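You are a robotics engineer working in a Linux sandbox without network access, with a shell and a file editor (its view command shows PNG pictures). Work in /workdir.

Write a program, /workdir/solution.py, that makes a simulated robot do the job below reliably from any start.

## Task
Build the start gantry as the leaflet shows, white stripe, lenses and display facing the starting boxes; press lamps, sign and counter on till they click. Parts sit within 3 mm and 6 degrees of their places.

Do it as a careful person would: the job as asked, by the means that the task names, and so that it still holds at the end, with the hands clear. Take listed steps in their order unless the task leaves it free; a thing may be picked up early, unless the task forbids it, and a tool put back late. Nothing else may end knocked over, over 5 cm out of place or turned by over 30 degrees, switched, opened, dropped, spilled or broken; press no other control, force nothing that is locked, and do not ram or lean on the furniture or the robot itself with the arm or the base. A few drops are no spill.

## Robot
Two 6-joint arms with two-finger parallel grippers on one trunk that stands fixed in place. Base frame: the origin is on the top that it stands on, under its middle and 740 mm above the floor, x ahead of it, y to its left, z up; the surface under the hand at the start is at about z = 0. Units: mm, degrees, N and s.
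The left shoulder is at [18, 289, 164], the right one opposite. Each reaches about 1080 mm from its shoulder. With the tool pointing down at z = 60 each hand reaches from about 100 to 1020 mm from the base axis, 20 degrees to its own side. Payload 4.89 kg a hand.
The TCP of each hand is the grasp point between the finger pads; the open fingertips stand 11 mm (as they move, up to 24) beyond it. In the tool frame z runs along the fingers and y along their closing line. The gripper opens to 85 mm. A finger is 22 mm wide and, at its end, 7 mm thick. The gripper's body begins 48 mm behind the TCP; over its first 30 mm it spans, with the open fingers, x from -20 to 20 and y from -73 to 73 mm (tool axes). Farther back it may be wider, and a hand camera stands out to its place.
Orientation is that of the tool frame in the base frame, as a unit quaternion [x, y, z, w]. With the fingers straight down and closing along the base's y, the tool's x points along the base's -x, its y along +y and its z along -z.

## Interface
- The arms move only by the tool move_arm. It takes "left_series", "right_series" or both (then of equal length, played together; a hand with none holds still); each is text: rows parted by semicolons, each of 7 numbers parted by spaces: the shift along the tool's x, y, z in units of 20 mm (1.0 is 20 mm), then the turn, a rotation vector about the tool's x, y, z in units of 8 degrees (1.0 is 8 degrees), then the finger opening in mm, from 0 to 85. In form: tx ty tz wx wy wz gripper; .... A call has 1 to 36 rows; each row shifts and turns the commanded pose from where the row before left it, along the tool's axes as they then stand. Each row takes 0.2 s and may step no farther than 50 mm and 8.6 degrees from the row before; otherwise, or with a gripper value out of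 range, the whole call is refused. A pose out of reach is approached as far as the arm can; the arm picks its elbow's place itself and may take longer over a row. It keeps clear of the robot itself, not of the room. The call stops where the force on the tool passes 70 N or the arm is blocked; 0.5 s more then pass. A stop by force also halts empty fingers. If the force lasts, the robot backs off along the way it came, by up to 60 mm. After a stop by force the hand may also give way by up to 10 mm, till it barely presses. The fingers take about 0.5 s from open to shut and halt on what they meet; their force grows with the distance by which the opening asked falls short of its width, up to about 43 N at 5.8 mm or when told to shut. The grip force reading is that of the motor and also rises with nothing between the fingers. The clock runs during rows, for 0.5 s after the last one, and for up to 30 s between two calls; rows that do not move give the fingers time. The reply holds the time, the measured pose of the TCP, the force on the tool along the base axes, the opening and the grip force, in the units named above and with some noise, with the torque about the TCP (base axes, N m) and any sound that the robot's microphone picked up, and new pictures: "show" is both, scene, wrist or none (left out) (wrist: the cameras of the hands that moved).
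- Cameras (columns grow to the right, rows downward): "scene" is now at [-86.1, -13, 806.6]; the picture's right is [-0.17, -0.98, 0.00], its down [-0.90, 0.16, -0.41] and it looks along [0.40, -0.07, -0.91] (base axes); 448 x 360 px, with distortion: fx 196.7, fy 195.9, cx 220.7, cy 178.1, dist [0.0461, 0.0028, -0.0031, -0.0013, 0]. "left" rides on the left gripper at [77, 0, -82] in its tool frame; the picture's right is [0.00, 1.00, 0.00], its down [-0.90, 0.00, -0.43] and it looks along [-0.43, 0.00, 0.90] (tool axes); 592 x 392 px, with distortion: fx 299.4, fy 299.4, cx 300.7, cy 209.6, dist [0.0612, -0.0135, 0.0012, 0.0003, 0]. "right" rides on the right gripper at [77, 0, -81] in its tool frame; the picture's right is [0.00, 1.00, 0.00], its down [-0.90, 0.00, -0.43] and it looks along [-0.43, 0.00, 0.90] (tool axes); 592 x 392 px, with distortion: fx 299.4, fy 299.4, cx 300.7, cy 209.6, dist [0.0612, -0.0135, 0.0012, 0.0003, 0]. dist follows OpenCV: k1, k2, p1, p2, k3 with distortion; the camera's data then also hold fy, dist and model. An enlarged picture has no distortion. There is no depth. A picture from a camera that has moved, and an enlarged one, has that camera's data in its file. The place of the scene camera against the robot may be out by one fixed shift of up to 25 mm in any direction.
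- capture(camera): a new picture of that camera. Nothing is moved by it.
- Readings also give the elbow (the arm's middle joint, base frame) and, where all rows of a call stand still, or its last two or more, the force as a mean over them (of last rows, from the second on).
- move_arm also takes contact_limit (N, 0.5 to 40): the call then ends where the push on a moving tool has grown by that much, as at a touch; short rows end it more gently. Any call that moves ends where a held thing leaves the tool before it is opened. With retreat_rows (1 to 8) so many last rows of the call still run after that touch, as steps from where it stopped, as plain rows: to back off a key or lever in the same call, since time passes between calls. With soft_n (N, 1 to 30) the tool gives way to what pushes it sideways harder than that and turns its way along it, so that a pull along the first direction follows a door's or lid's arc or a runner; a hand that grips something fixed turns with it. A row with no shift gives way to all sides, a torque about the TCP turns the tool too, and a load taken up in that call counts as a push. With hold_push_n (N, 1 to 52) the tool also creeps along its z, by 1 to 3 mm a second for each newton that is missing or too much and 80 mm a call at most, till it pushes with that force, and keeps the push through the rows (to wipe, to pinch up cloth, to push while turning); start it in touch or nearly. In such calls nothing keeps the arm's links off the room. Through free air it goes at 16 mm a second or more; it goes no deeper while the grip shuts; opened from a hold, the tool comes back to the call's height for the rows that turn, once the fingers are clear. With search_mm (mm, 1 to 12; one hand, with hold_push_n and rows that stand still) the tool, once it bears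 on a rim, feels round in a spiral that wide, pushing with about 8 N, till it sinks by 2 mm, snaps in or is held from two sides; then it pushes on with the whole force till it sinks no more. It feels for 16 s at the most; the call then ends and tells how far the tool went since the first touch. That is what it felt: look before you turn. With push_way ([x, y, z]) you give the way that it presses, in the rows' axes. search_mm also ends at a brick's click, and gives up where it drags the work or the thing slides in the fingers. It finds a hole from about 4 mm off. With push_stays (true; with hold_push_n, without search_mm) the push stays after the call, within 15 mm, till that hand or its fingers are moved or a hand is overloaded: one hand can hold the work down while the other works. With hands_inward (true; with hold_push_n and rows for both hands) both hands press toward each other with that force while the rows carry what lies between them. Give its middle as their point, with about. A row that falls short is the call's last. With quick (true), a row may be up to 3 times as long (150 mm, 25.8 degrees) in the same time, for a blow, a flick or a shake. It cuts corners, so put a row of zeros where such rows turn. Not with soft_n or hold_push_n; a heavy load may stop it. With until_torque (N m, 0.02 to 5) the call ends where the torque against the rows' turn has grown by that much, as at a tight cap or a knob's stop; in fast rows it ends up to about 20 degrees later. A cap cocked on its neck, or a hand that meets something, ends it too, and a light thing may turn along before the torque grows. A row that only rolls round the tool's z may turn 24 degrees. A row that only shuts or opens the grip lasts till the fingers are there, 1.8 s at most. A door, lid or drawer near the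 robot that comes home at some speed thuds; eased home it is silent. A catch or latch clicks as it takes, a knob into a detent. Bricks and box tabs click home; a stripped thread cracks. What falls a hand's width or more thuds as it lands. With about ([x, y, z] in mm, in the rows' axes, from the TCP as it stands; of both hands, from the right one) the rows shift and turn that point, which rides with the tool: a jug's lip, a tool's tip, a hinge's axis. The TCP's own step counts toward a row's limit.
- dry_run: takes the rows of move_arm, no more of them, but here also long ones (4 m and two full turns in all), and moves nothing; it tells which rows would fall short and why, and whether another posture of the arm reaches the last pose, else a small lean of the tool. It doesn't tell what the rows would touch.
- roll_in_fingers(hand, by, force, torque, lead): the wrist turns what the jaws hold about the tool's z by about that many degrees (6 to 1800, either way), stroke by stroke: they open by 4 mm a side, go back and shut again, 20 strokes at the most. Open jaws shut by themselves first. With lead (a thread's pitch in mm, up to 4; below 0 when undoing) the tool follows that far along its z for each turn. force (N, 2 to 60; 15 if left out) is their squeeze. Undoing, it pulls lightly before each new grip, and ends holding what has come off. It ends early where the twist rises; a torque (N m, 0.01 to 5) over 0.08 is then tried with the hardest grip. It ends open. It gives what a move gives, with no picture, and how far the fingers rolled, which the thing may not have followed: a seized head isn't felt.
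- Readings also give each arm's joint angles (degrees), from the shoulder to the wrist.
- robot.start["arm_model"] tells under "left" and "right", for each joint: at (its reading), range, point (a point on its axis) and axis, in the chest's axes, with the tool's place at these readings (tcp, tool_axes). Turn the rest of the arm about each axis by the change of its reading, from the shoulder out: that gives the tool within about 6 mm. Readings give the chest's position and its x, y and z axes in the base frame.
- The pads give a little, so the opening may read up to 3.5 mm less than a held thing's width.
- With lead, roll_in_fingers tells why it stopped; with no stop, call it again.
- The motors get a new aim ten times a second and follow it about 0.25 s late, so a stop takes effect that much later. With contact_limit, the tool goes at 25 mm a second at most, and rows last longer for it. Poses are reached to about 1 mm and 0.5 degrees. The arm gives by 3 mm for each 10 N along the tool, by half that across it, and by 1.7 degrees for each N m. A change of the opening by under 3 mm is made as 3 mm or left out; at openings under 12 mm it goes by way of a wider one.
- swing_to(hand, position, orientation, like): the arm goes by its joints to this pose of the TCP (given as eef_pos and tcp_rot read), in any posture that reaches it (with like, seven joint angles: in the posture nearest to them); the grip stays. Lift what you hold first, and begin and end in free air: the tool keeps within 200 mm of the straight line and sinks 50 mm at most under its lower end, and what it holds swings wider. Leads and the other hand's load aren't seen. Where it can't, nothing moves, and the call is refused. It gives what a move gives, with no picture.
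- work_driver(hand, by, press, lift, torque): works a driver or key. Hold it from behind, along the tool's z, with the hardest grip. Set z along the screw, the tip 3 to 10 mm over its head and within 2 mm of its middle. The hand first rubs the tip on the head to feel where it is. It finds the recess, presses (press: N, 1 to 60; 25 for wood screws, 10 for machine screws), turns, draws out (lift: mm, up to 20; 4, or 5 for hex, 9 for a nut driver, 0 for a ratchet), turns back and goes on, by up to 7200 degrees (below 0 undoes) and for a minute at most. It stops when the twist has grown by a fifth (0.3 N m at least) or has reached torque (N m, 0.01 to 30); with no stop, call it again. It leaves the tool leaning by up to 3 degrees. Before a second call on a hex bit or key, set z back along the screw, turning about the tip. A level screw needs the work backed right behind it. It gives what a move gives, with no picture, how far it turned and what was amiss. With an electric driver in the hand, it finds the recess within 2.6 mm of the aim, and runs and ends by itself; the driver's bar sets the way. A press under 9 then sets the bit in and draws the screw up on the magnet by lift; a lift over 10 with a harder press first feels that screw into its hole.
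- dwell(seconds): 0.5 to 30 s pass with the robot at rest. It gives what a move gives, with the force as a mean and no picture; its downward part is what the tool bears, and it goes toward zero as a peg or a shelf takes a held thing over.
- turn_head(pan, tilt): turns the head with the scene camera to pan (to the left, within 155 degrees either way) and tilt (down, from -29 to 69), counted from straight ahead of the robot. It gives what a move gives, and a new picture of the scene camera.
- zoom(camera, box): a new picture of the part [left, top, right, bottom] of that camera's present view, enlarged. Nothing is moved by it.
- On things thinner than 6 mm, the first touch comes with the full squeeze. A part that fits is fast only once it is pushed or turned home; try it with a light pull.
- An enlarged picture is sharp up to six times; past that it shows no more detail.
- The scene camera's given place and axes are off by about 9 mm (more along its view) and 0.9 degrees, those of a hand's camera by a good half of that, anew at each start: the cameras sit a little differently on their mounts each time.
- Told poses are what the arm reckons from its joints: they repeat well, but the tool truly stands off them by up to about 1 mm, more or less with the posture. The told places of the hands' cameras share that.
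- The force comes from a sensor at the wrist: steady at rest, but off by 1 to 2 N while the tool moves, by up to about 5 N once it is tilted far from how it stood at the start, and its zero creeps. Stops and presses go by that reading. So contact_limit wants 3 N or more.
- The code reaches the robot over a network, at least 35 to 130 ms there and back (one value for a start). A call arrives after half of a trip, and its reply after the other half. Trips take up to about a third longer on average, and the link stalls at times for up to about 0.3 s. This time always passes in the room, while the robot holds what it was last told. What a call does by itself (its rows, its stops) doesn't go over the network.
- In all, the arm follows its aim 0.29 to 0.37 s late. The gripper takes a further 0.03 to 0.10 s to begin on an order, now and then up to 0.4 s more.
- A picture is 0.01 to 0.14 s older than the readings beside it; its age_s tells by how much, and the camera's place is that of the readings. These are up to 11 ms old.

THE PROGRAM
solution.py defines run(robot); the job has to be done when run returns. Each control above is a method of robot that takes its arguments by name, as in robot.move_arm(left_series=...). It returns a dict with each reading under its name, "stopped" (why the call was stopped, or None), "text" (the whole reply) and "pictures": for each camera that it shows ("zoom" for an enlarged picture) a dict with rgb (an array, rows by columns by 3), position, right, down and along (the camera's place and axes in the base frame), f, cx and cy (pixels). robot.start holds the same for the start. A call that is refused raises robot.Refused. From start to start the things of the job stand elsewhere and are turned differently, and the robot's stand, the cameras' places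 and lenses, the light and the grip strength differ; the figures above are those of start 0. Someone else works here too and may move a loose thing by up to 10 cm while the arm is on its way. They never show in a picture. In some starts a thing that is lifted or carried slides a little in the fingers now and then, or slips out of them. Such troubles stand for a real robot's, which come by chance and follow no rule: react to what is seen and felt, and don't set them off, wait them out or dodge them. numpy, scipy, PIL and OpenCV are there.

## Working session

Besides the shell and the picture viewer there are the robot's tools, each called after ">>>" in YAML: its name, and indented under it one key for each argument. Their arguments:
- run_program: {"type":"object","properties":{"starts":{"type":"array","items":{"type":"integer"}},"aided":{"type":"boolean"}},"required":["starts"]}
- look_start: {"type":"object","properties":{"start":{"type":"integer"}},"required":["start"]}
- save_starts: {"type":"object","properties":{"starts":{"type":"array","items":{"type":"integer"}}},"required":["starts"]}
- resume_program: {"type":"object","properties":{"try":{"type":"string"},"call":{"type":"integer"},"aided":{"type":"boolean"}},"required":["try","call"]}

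Start 0 reads:
time_s: 0.0
left_eef_pos: [547.5, 124.6, 271.6]
left_tcp_rot: [0.0, 1.0, 0.001, 0.0]
left_ft_force: [0.0, 0.0, 0.0]
left_moment: [0.0, 0.0, 0.0]
left_grip_width: 85.3
left_grasp_force: 0.1
left_joint angles: [17.6, 9.3, 0.0, 91.0, 100.3, 90.1, 17.7]
left_elbow: [122.8, 393.2, 582.9]
right_eef_pos: [514.9, -353.0, 272.8]
right_tcp_rot: [0.0, 1.0, 0.0, 0.0]
right_ft_force: [0.0, 0.0, 0.0]
right_moment: [0.0, 0.0, 0.0]
right_grip_width: 85.3
right_grasp_force: 0.2
right_joint angles: [-8.6, -6.2, 0.0, 106.7, 100.5, 90.0, -8.6]
right_elbow: [16.0, -406.0, 587.2]
chest position: [0.1, 0.1, 164.1]
chest axes: [[1.0, 0.0, 0.0], [0.0, 1.0, 0.0], [0.0, 0.0, 1.0]]
head pan, tilt: [-9.9, 65.9]
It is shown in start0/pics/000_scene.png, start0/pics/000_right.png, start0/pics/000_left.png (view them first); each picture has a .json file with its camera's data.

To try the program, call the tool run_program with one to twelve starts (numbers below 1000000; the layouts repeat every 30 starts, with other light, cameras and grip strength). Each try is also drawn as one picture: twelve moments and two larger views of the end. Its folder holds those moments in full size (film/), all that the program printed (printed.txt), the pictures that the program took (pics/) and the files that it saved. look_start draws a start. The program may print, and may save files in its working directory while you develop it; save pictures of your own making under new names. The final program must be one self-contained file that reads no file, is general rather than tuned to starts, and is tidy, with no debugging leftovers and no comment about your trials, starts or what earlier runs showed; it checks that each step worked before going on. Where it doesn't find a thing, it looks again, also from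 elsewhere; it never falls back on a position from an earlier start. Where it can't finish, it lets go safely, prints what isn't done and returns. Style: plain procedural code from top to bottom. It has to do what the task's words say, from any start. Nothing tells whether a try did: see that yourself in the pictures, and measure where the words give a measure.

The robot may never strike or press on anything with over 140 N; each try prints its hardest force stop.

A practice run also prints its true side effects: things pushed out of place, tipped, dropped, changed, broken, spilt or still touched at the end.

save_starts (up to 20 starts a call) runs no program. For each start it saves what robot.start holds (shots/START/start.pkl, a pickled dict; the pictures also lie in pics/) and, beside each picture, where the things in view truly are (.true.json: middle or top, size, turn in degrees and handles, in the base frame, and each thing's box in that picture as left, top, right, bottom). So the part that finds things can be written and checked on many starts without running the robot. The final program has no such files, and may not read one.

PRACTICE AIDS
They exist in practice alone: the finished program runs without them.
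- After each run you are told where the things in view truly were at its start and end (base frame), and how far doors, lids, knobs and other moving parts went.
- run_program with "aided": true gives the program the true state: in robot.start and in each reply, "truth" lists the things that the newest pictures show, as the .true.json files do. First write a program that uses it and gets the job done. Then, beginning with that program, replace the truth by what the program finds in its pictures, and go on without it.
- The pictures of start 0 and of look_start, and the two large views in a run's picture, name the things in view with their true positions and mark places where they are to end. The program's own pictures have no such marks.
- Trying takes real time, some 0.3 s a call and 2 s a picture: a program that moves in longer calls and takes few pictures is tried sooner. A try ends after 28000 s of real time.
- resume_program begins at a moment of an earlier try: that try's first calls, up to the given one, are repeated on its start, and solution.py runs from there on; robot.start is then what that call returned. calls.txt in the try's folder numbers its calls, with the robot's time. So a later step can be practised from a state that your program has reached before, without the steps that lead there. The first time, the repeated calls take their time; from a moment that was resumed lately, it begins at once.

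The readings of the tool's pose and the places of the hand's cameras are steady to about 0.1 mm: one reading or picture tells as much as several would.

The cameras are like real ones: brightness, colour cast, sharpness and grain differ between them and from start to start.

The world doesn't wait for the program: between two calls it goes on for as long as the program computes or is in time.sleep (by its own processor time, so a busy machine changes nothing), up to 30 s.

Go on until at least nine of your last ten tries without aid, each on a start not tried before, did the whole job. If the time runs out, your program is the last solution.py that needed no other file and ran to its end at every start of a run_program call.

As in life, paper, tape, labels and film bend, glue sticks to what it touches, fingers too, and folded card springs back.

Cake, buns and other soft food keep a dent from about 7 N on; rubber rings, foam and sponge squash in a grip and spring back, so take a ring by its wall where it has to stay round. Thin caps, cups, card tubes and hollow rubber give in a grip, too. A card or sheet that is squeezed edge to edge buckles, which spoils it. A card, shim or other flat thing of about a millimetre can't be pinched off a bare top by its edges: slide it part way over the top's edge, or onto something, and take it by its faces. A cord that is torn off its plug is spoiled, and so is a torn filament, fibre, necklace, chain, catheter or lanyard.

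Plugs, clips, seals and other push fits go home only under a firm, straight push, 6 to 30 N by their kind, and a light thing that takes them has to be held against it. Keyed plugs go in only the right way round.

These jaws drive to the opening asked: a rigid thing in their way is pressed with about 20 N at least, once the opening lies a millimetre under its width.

```bash
cd /workdir; ls -laR . | head -50; for f in start0/pics/*.json; do echo $f; cat $f; echo; done; nproc; free -g; python3 -V
```

```text
.:
total 16
drwxr-xr-x  4 agent agent 4096 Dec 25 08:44 .
drwxr-xr-x 22 root  root  4096 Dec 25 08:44 ..
drwxr-xr-x  2 agent agent 4096 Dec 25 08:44 pics
drwxr-xr-x  3 agent agent 4096 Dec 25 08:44 start0

./pics:
total 8
drwxr-xr-x 2 agent agent 4096 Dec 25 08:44 .
drwxr-xr-x 4 agent agent 4096 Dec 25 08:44 ..

./start0:
total 12
drwxr-xr-x 3 agent agent 4096 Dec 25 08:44 .
drwxr-xr-x 4 agent agent 4096 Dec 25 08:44 ..
drwxr-xr-x 2 agent agent 4096 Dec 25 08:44 pics

./start0/pics:
total 832
drwxr-xr-x 2 agent agent   4096 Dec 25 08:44 .
drwxr-xr-x 3 agent agent   4096 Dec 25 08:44 ..
-rw-r--r-- 1 agent agent    269 Jan  1  1970 000_left.json
-rw-r--r-- 1 agent agent 300436 Jan  1  1970 000_left.png
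-rw-r--r-- 1 agent agent    272 Jan  1  1970 000_right.json
-rw-r--r-- 1 agent agent 280977 Jan  1  1970 000_right.png
-rw-r--r-- 1 agent agent    273 Jan  1  1970 000_scene.json
-rw-r--r-- 1 agent agent 243139 Jan  1  1970 000_scene.png
start0/pics/000_left.json
{"position": [470.4, 125.1, 353.7], "right": [-0.0015, 1.0, 0.0004], "down": [0.9022, 0.0012, 0.4314], "along": [0.4314, 0.0009, -0.9022], "f": 299.4, "cx": 300.7, "cy": 209.6, "fy": 299.4, "dist": [0.0612, -0.0135, 0.0012, 0.0003, 0], "model": "radial", "age_s": 0.02}
start0/pics/000_right.json
{"position": [438.3, -353.1, 353.8], "right": [-0.0008, 1.0, -0.0008], "down": [0.9024, 0.001, 0.4308], "along": [0.4308, -0.0005, -0.9024], "f": 299.4, "cx": 300.7, "cy": 209.6, "fy": 299.4, "dist": [0.0612, -0.0135, 0.0012, 0.0003, 0], "model": "radial", "age_s": 0.034}
start0/pics/000_scene.json
{"position": [-86.1, -13.0, 806.6], "right": [-0.1723, -0.985, 0.0], "down": [-0.899, 0.1573, -0.4087], "along": [0.4026, -0.0704, -0.9127], "f": 196.7, "cx": 220.7, "cy": 178.1, "fy": 195.9, "dist": [0.0461, 0.0028, -0.0031, -0.0013, 0], "model": "radial", "age_s": 0.037}
2
               total        used        free      shared  buff/cache   available
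Mem:               3           0           3           0           0           3
Swap:              0           0           0
Python 3.13.15
```

View /workdir/start0/pics/000_scene.png

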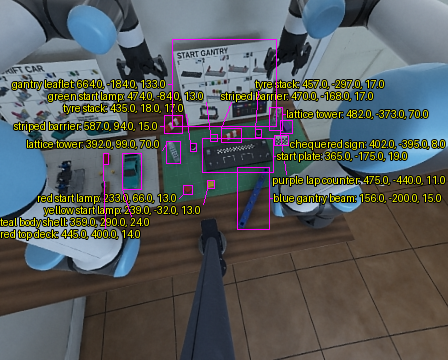

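View /workdir/start0/pics/000_right.png

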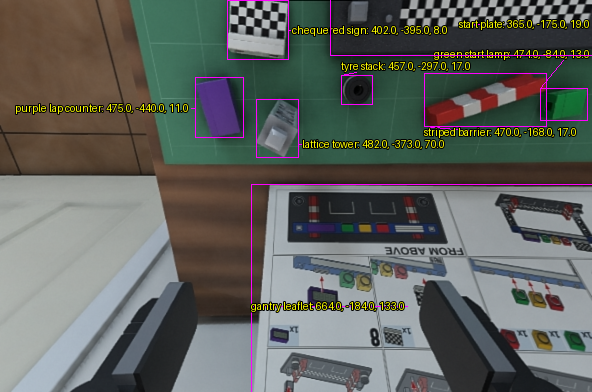

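View /workdir/start0/pics/000_left.png

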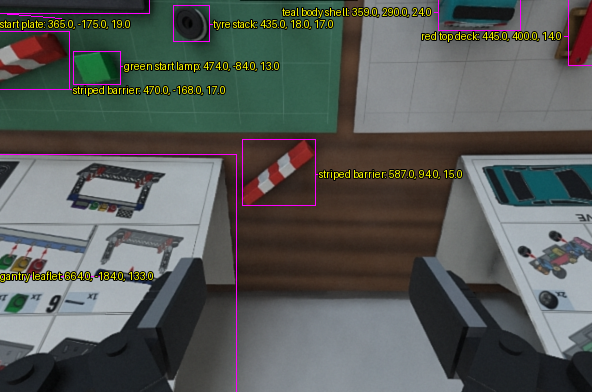

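>>> save_starts:
  starts: [0,1,2,3,4,5,6,7,8,9,10,11,12,13,14,15,16,17,18,19]

```text
shots/0: start.pkl, pics/000_scene.true.json, pics/000_right.true.json, pics/000_left.true.json
shots/1: start.pkl, pics/000_scene.true.json, pics/000_right.true.json, pics/000_left.true.json
shots/2: start.pkl, pics/000_scene.true.json, pics/000_right.true.json, pics/000_left.true.json
shots/3: start.pkl, pics/000_scene.true.json, pics/000_right.true.json, pics/000_left.true.json
shots/4: start.pkl, pics/000_scene.true.json, pics/000_right.true.json, pics/000_left.true.json
shots/5: start.pkl, pics/000_scene.true.json, pics/000_right.true.json, pics/000_left.true.json
shots/6: start.pkl, pics/000_scene.true.json, pics/000_right.true.json, pics/000_left.true.json
shots/7: start.pkl, pics/000_scene.true.json, pics/000_right.true.json, pics/000_left.true.json
shots/8: start.pkl, pics/000_scene.true.json, pics/000_right.true.json, pics/000_left.true.json
shots/9: start.pkl, pics/000_scene.true.json, pics/000_right.true.json, pics/000_left.true.json
shots/10: start.pkl, pics/000_scene.true.json, pics/000_right.true.json, pics/000_left.true.json
shots/11: start.pkl, pics/000_scene.true.json, pics/000_right.true.json, pics/000_left.true.json
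shots/12: start.pkl, pics/000_scene.true.json, pics/000_right.true.json, pics/000_left.true.json
shots/13: start.pkl, pics/000_scene.true.json, pics/000_right.true.json, pics/000_left.true.json
shots/14: start.pkl, pics/000_scene.true.json, pics/000_right.true.json, pics/000_left.true.json
shots/15: start.pkl, pics/000_scene.true.json, pics/000_right.true.json, pics/000_left.true.json
shots/16: start.pkl, pics/000_scene.true.json, pics/000_right.true.json, pics/000_left.true.json
shots/17: start.pkl, pics/000_scene.true.json, pics/000_right.true.json, pics/000_left.true.json
shots/18: start.pkl, pics/000_scene.true.json, pics/000_right.true.json, pics/000_left.true.json
shots/19: start.pkl, pics/000_scene.true.json, pics/000_right.true.json, pics/000_left.true.json
```

>>> look_start:
  start: 1

```text
time_s: 0.0
left_eef_pos: [561.1, 2.7, 322.4]
left_tcp_rot: [0.0, 1.0, 0.0, 0.0]
left_ft_force: [0.0, 0.0, 0.0]
left_moment: [0.0, 0.0, 0.0]
left_grip_width: 85.2
left_grasp_force: 0.1
left_joint angles: [27.9, 20.1, 0.0, 69.6, 89.8, 90.0, 28.0]
left_elbow: [186.0, 345.0, 562.9]
right_eef_pos: [555.2, -470.4, 335.2]
right_tcp_rot: [-0.001, 1.0, 0.0, 0.002]
right_ft_force: [0.0, 0.0, 0.0]
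right_moment: [0.0, 0.0, 0.0]
right_grip_width: 85.2
right_grasp_force: 0.1
right_joint angles: [-21.5, -1.8, 0.0, 93.5, 91.9, 90.0, -21.6]
right_elbow: [50.0, -409.1, 588.9]
chest position: [0.0, -0.1, 164.1]
chest axes: [[1.0, 0.0004, 0.0], [-0.0004, 1.0, 0.0], [0.0, 0.0, 1.0]]
head pan, tilt: [-10.1, 62.5]
pictures: runs/002_start1/pics/000_scene.png, runs/002_start1/pics/000_right.png, runs/002_start1/pics/000_left.png
```

```bash
cd /workdir; cat shots/0/pics/000_scene.true.json; echo; python3 -c "
import pickle
d=pickle.load(open('shots/0/start.pkl','rb'))
for k,v in d.items():
    if k=='pictures':
        for c,p in v.items(): print(c,{a:(b if a!='rgb' else b.shape) for a,b in p.items()})
    else: print(k,repr(v)[:3000])
"; pip list 2>/dev/null
```

```text
{"time_s": 0.0, "things": [{"name": "striped barrier", "centre": [587.0, 94.0, 15.0], "size": [20.0, 100.0, 30.0], "yaw": -142.0, "tilt": 0, "foot_top_z": [0.0, 30.0], "box": [164, 115, 182, 133]}, {"name": "tyre stack", "centre": [435.0, 18.0, 17.0], "size": [26.0, 26.0, 30.0], "yaw": -164.0, "tilt": 0, "foot_top_z": [2.0, 32.0], "box": [190, 143, 196, 151]}, {"name": "lattice tower", "centre": [392.0, 99.0, 70.0], "size": [24.0, 24.0, 136.0], "yaw": -69.0, "tilt": 0, "foot_top_z": [2.0, 138.0], "box": [166, 141, 180, 163]}, {"name": "striped barrier", "centre": [470.0, -168.0, 17.0], "size": [20.0, 100.0, 30.0], "yaw": 19.0, "tilt": 0, "foot_top_z": [2.0, 32.0], "box": [221, 128, 241, 142]}, {"name": "tyre stack", "centre": [457.0, -297.0, 17.0], "size": [26.0, 26.0, 30.0], "yaw": 177.0, "tilt": 0, "foot_top_z": [2.0, 32.0], "box": [255, 129, 261, 137]}, {"name": "lattice tower", "centre": [482.0, -373.0, 70.0], "size": [24.0, 24.0, 136.0], "yaw": -118.0, "tilt": 0, "foot_top_z": [2.0, 138.0], "box": [269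, 107, 282, 130]}, {"name": "blue gantry beam", "centre": [156.0, -200.0, 15.0], "size": [280.0, 24.0, 27.0], "yaw": -37.0, "tilt": 1, "foot_top_z": [0.0, 30.0], "box": [237, 167, 269, 229]}, {"name": "red start lamp", "centre": [233.0, 66.0, 13.0], "size": [24.0, 22.0, 27.0], "yaw": -54.0, "tilt": 90, "foot_top_z": [2.0, 24.0], "box": [183, 185, 192, 194]}, {"name": "yellow start lamp", "centre": [239.0, -32.0, 13.0], "size": [24.0, 22.0, 27.0], "yaw": -4.0, "tilt": 90, "foot_top_z": [2.0, 24.0], "box": [207, 180, 214, 188]}, {"name": "green start lamp", "centre": [474.0, -84.0, 13.0], "size": [24.0, 22.0, 27.0], "yaw": -170.0, "tilt": 90, "foot_top_z": [2.0, 24.0], "box": [210, 134, 217, 141]}, {"name": "chequered sign", "centre": [402.0, -395.0, 8.0], "size": [54.0, 16.0, 45.0], "yaw": -96.0, "tilt": 101, "foot_top_z": [-4.0, 20.0], "box": [274, 135, 288, 145]}, {"name": "purple lap counter", "centre": [475.0, -440.0, 11.0], "size": [54.0, 18.0, 32.0], "yaw": -170.0, "tilt": 90, "foot_top_z": [2.0, 20.0], "box": [280, 120, 292, 133]}, {"name": "gantry leaflet", "centre": [664.0, -184.0, 133.0], "size": [420.0, 193.0, 265.0], "yaw": -91.0, "tilt": 0, "foot_top_z": [0.0, 265.0], "box": [172, 39, 276, 126]}, {"name": "teal body shell", "centre": [359.0, 290.0, 24.0], "size": [62.0, 156.0, 44.0], "yaw": -93.0, "tilt": 0, "foot_top_z": [2.0, 46.0], "box": [122, 153, 141, 189]}, {"name": "start plate", "centre": [365.0, -175.0, 19.0], "size": [300.0, 120.0, 34.0], "yaw": -90.0, "tilt": 0, "foot_top_z": [2.0, 36.0], "box": [202, 138, 273, 172]}, {"name": "red top deck", "centre": [445.0, 400.0, 14.0], "size": [16.0, 56.0, 2.0], "yaw": -90.0, "tilt": 0, "foot_top_z": [13.0, 16.0], "box": [103, 153, 108, 164]}]}
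stopped None
text 'time_s: 0.0\nleft_eef_pos: [547.5, 124.6, 271.6]\nleft_tcp_rot: [0.0, 1.0, 0.001, 0.0]\nleft_ft_force: [0.0, 0.0, 0.0]\nleft_moment: [0.0, 0.0, 0.0]\nleft_grip_width: 85.3\nleft_grasp_force: 0.1\nleft_joint angles: [17.6, 9.3, 0.0, 91.0, 100.3, 90.1, 17.7]\nleft_elbow: [122.8, 393.2, 582.9]\nright_eef_pos: [514.9, -353.0, 272.8]\nright_tcp_rot: [0.0, 1.0, 0.0, 0.0]\nright_ft_force: [0.0, 0.0, 0.0]\nright_moment: [0.0, 0.0, 0.0]\nright_grip_width: 85.3\nright_grasp_force: 0.2\nright_joint angles: [-8.6, -6.2, 0.0, 106.7, 100.5, 90.0, -8.6]\nright_elbow: [16.0, -406.0, 587.2]\nchest position: [0.1, 0.1, 164.1]\nchest axes: [[1.0, 0.0, 0.0], [0.0, 1.0, 0.0], [0.0, 0.0, 1.0]]\nhead pan, tilt: [-9.9, 65.9]'
time_s 0.0
left_eef_pos [547.5, 124.6, 271.6]
left_tcp_rot [0.0, 1.0, 0.001, 0.0]
left_ft_force [0.0, 0.0, 0.0]
left_moment [0.0, 0.0, 0.0]
left_grip_width 85.3
left_grasp_force 0.1
left_joint angles [17.6, 9.3, 0.0, 91.0, 100.3, 90.1, 17.7]
left_elbow [122.8, 393.2, 582.9]
right_eef_pos [514.9, -353.0, 272.8]
right_tcp_rot [0.0, 1.0, 0.0, 0.0]
right_ft_force [0.0, 0.0, 0.0]
right_moment [0.0, 0.0, 0.0]
right_grip_width 85.3
right_grasp_force 0.2
right_joint angles [-8.6, -6.2, 0.0, 106.7, 100.5, 90.0, -8.6]
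right_elbow [16.0, -406.0, 587.2]
chest position [0.1, 0.1, 164.1]
chest axes [[1.0, 0.0, 0.0], [0.0, 1.0, 0.0], [0.0, 0.0, 1.0]]
head pan, tilt [-9.9, 65.9]
scene {'position': array([-86.1, -13. , 806.6]), 'right': array([-0.1723, -0.985 ,  0.    ]), 'down': array([-0.899 ,  0.1573, -0.4087]), 'along': array([ 0.4026, -0.0704, -0.9127]), 'f': 196.7, 'cx': 220.7, 'cy': 178.1, 'fy': 195.9, 'dist': array([ 0.0461,  0.0028, -0.0031, -0.0013,  0.    ]), 'model': 'radial', 'age_s': 0.037, 'rgb': (360, 448, 3)}
right {'position': array([ 438.3, -353.1,  353.8]), 'right': array([-8.e-04,  1.e+00, -8.e-04]), 'down': array([0.9024, 0.001 , 0.4308]), 'along': array([ 4.308e-01, -5.000e-04, -9.024e-01]), 'f': 299.4, 'cx': 300.7, 'cy': 209.6, 'fy': 299.4, 'dist': array([ 0.0612, -0.0135,  0.0012,  0.0003,  0.    ]), 'model': 'radial', 'age_s': 0.034, 'rgb': (392, 592, 3)}
left {'position': array([470.4, 125.1, 353.7]), 'right': array([-1.5e-03,  1.0e+00,  4.0e-04]), 'down': array([0.9022, 0.0012, 0.4314]), 'along': array([ 4.314e-01,  9.000e-04, -9.022e-01]), 'f': 299.4, 'cx': 300.7, 'cy': 209.6, 'fy': 299.4, 'dist': array([ 0.0612, -0.0135,  0.0012,  0.0003,  0.    ]), 'model': 'radial', 'age_s': 0.02, 'rgb': (392, 592, 3)}
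arm_model {'left': {'at': [17.65, 9.26, 0.0, 91.0, 100.28, 90.08, 17.69], 'range': [[-170.0, 170.0], [-95.0, 112.0], [0.0, 0.0], [2.0, 164.0], [-66.0, 273.0], [-170.0, 170.0], [-175.0, 175.0]], 'point': [[60.0, 420.0, 0.0], [18.2, 288.5, 0.0], [18.2, 288.5, 0.0], [123.0, 392.6, 419.5], [490.6, 275.7, 349.7], [452.1, 154.7, 349.7], [547.5, 124.5, 249.7]], 'axis': [[0.0, 0.0, -1.0], [0.3031, 0.9529, 0.0], [0.0, 0.0, 0.0], [0.3031, 0.9529, 0.0], [-0.3031, -0.9529, 0.0], [0.9529, -0.3031, 0.0003], [-0.0008, -0.0012, 1.0]], 'slides': [False, False, False, False, False, False, False], 'tcp': [547.6, 124.6, 107.7], 'tool_axes': [[-1.0, -0.0007, -0.0008], [-0.0007, 1.0, 0.0012], [0.0008, 0.0012, -1.0]]}, 'right': {'at': [-8.59, -6.15, 0.0, 106.69, 100.54, 89.99, -8.6], 'range': [[-170.0, 170.0], [-95.0, 112.0], [0.0, 0.0], [2.0, 164.0], [-66.0, 273.0], [-170.0, 170.0], [-175.0, 175.0]], 'point': [[60.0, -420.0, 0.0], [80.6, -283.5, 0.0], [80.6, -283.5, 0.0], [16.0, -406.3, 422.6], [397.1, -463.8, 350.9], [416.0, -338.3, 350.9], [514.9, -353.2, 251.0]], 'axis': [[0.0, 0.0, 1.0], [0.1494, 0.9888, 0.0], [0.0, 0.0, 0.0], [0.1494, 0.9888, 0.0], [-0.1494, -0.9888, 0.0], [-0.9888, 0.1494, -0.0001], [0.0001, 0.0001, -1.0]], 'slides': [False, False, False, False, False, False, False], 'tcp': [515.0, -353.2, 108.9], 'tool_axes': [[-1.0, -0.0001, -0.0001], [-0.0001, 1.0, 0.0001], [0.0001, 0.0001, -1.0]]}}
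```

View /workdir/runs/002_start1/pics/000_scene.png

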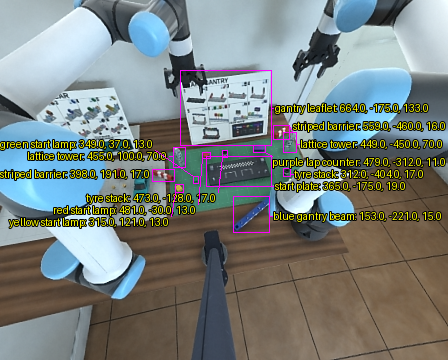

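```bash
cd /workdir; cat > solution.py <<'E'
import numpy as np
from PIL import Image
def run(robot):
    for i,b in enumerate([[165,30,290,130],[170,38,230,88],[220,38,280,88],[170,80,230,130],[220,80,280,130],[155,105,305,235],[195,130,280,180]]):
        r=robot.zoom(camera='scene',box=b)
        p=r['pictures']['zoom']; print({k:(v if k!='rgb' else v.shape) for k,v in p.items()})
        Image.fromarray(p['rgb']).save(f'z{i}.png')
    print(r['text'])
E
```

```text
(no output)
```

>>> run_program:
  starts: [1]
  aided: true

```text
start 1: the program ran to its end; ended at 1 s after 7 calls; force stops 0; side effects: none; picture: runs/003_start1/film.png
truly, at the start (base frame, mm): striped barrier middle [398.0, 191.0, 17.0], turned -30.0 degrees; tyre stack middle [473.0, -128.0, 17.0], turned -2.0 degrees; lattice tower middle [455.0, 100.0, 70.0], turned -55.0 degrees; striped barrier middle [559.0, -460.0, 16.0], turned -149.0 degrees; tyre stack middle [312.0, -404.0, 17.0], turned 67.0 degrees; lattice tower middle [449.0, -450.0, 70.0], turned -102.0 degrees; blue gantry beam middle [153.0, -221.0, 15.0], turned -61.0 degrees; red start lamp middle [481.0, -30.0, 13.0], turned -160.0 degrees; yellow start lamp middle [315.0, 121.0, 13.0], turned -63.0 degrees; green start lamp middle [349.0, 37.0, 13.0], turned 90.0 degrees; purple lap counter middle [479.0, -312.0, 11.0], turned -100.0 degrees; gantry leaflet middle [664.0, -175.0, 133.0], turned -90.0 degrees; start plate middle [365.0, -175.0, 19.0], turned -90.0 degrees
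truly, at the end (base frame, mm): striped barrier middle [398.0, 191.0, 17.0], turned -30.0 degrees; tyre stack middle [473.0, -128.0, 17.0], turned -2.0 degrees; lattice tower middle [455.0, 100.0, 70.0], turned -55.0 degrees; striped barrier middle [559.0, -460.0, 16.0], turned -149.0 degrees; tyre stack middle [312.0, -404.0, 17.0], turned 67.0 degrees; lattice tower middle [449.0, -450.0, 70.0], turned -102.0 degrees; blue gantry beam middle [153.0, -221.0, 15.0], turned -61.0 degrees; red start lamp middle [481.0, -30.0, 13.0], turned -160.0 degrees; yellow start lamp middle [315.0, 121.0, 13.0], turned -63.0 degrees; green start lamp middle [349.0, 37.0, 13.0], turned 90.0 degrees; purple lap counter middle [479.0, -312.0, 11.0], turned -100.0 degrees; gantry leaflet middle [664.0, -175.0, 133.0], turned -90.0 degrees; start plate middle [365.0, -175.0, 19.0], turned -90.0 degrees
{'position': array([-80. , -14.3, 811.3]), 'right': array([-0.1759, -0.9844,  0.    ]), 'down': array([-0.8728,  0.1559, -0.4625]), 'along': array([ 0.4553, -0.0813, -0.8866]), 'f': 662.6, 'cx': 199.5, 'cy': 525.0, 'age_s': 0.028, 'rgb': (358, 448, 3)}
{'position': array([-80. , -14.3, 811.3]), 'right': array([-0.176 , -0.9844,  0.    ]), 'down': array([-0.8728,  0.156 , -0.4625]), 'along': array([ 0.4553, -0.0814, -0.8866]), 'f': 1382.8, 'cx': 377.0, 'cy': 1028.4, 'age_s': 0.021, 'rgb': (358, 448, 3)}
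{'position': array([-80. , -14.3, 811.3]), 'right': array([-0.1759, -0.9844,  0.    ]), 'down': array([-0.8728,  0.156 , -0.4625]), 'along': array([ 0.4553, -0.0814, -0.8866]), 'f': 1382.8, 'cx': 6.1, 'cy': 1028.4, 'age_s': 0.024, 'rgb': (358, 448, 3)}
{'position': array([-80. , -14.3, 811.3]), 'right': array([-0.1759, -0.9844,  0.    ]), 'down': array([-0.8728,  0.156 , -0.4625]), 'along': array([ 0.4553, -0.0814, -0.8866]), 'f': 1340.2, 'cx': 373.7, 'cy': 708.0, 'age_s': 0.027, 'rgb': (358, 448, 3)}
{'position': array([-80. , -14.3, 811.3]), 'right': array([-0.1759, -0.9844,  0.    ]), 'down': array([-0.8728,  0.156 , -0.4625]), 'along': array([ 0.4553, -0.0814, -0.8866]), 'f': 1340.2, 'cx': 11.0, 'cy': 708.0, 'age_s': 0.02, 'rgb': (358, 448, 3)}
{'position': array([-80. , -14.3, 811.3]), 'right': array([-0.1759, -0.9844,  0.    ]), 'down': array([-0.8728,  0.156 , -0.4625]), 'along': array([ 0.4553, -0.0814, -0.8866]), 'f': 506.1, 'cx': 198.5, 'cy': 200.6, 'age_s': 0.036, 'rgb': (358, 448, 3)}
{'position': array([-80. , -14.3, 811.3]), 'right': array([-0.1759, -0.9844,  0.    ]), 'down': array([-0.8728,  0.156 , -0.4625]), 'along': array([ 0.4553, -0.0814, -0.8866]), 'f': 967.0, 'cx': 135.7, 'cy': 300.6, 'age_s': 0.029, 'rgb': (358, 448, 3)}
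5.28 times; it has an f, cx and cy of its own
```

```bash
cd /workdir; ls -R runs/003_start1; cat runs/003_start1/calls.txt; python3 -c "
from PIL import Image
import glob
ims=[Image.open(f'runs/003_start1/z{i}.png') for i in range(7)]
W=Image.new('RGB',(896,716))
for k in range(4): W.paste(ims[k+1],(448*(k%2),358*(k//2)))
W.resize((1792,1432),Image.LANCZOS).save('/tmp/a.png')
W=Image.new('RGB',(896,358))
for k in range(2): W.paste(ims[k+5],(448*(k%2),358*(k//2)))
W.resize((1792,716),Image.LANCZOS).save('/tmp/b.png')
"
```

```text
runs/003_start1:
calls.txt
film
film.png
pics
printed.txt
solution.py
z0.png
z1.png
z2.png
z3.png
z4.png
z5.png
z6.png

runs/003_start1/film:
00_0s.png
01_0s.png
02_0s.png
03_0s.png
04_0s.png
05_0s.png
06_1s.png
07_1s.png
08_1s.png
09_1s.png
10_1s.png
11_1s.png

runs/003_start1/pics:
000_left.json
000_left.png
000_right.json
000_right.png
000_scene.json
000_scene.png
001_zoom.json
001_zoom.png
002_zoom.json
002_zoom.png
003_zoom.json
003_zoom.png
004_zoom.json
004_zoom.png
005_zoom.json
005_zoom.png
006_zoom.json
006_zoom.png
007_zoom.json
007_zoom.png
1 0.1 s zoom
2 0.2 s zoom
3 0.4 s zoom
4 0.6 s zoom
5 0.7 s zoom
6 0.9 s zoom
7 1.0 s zoom
```

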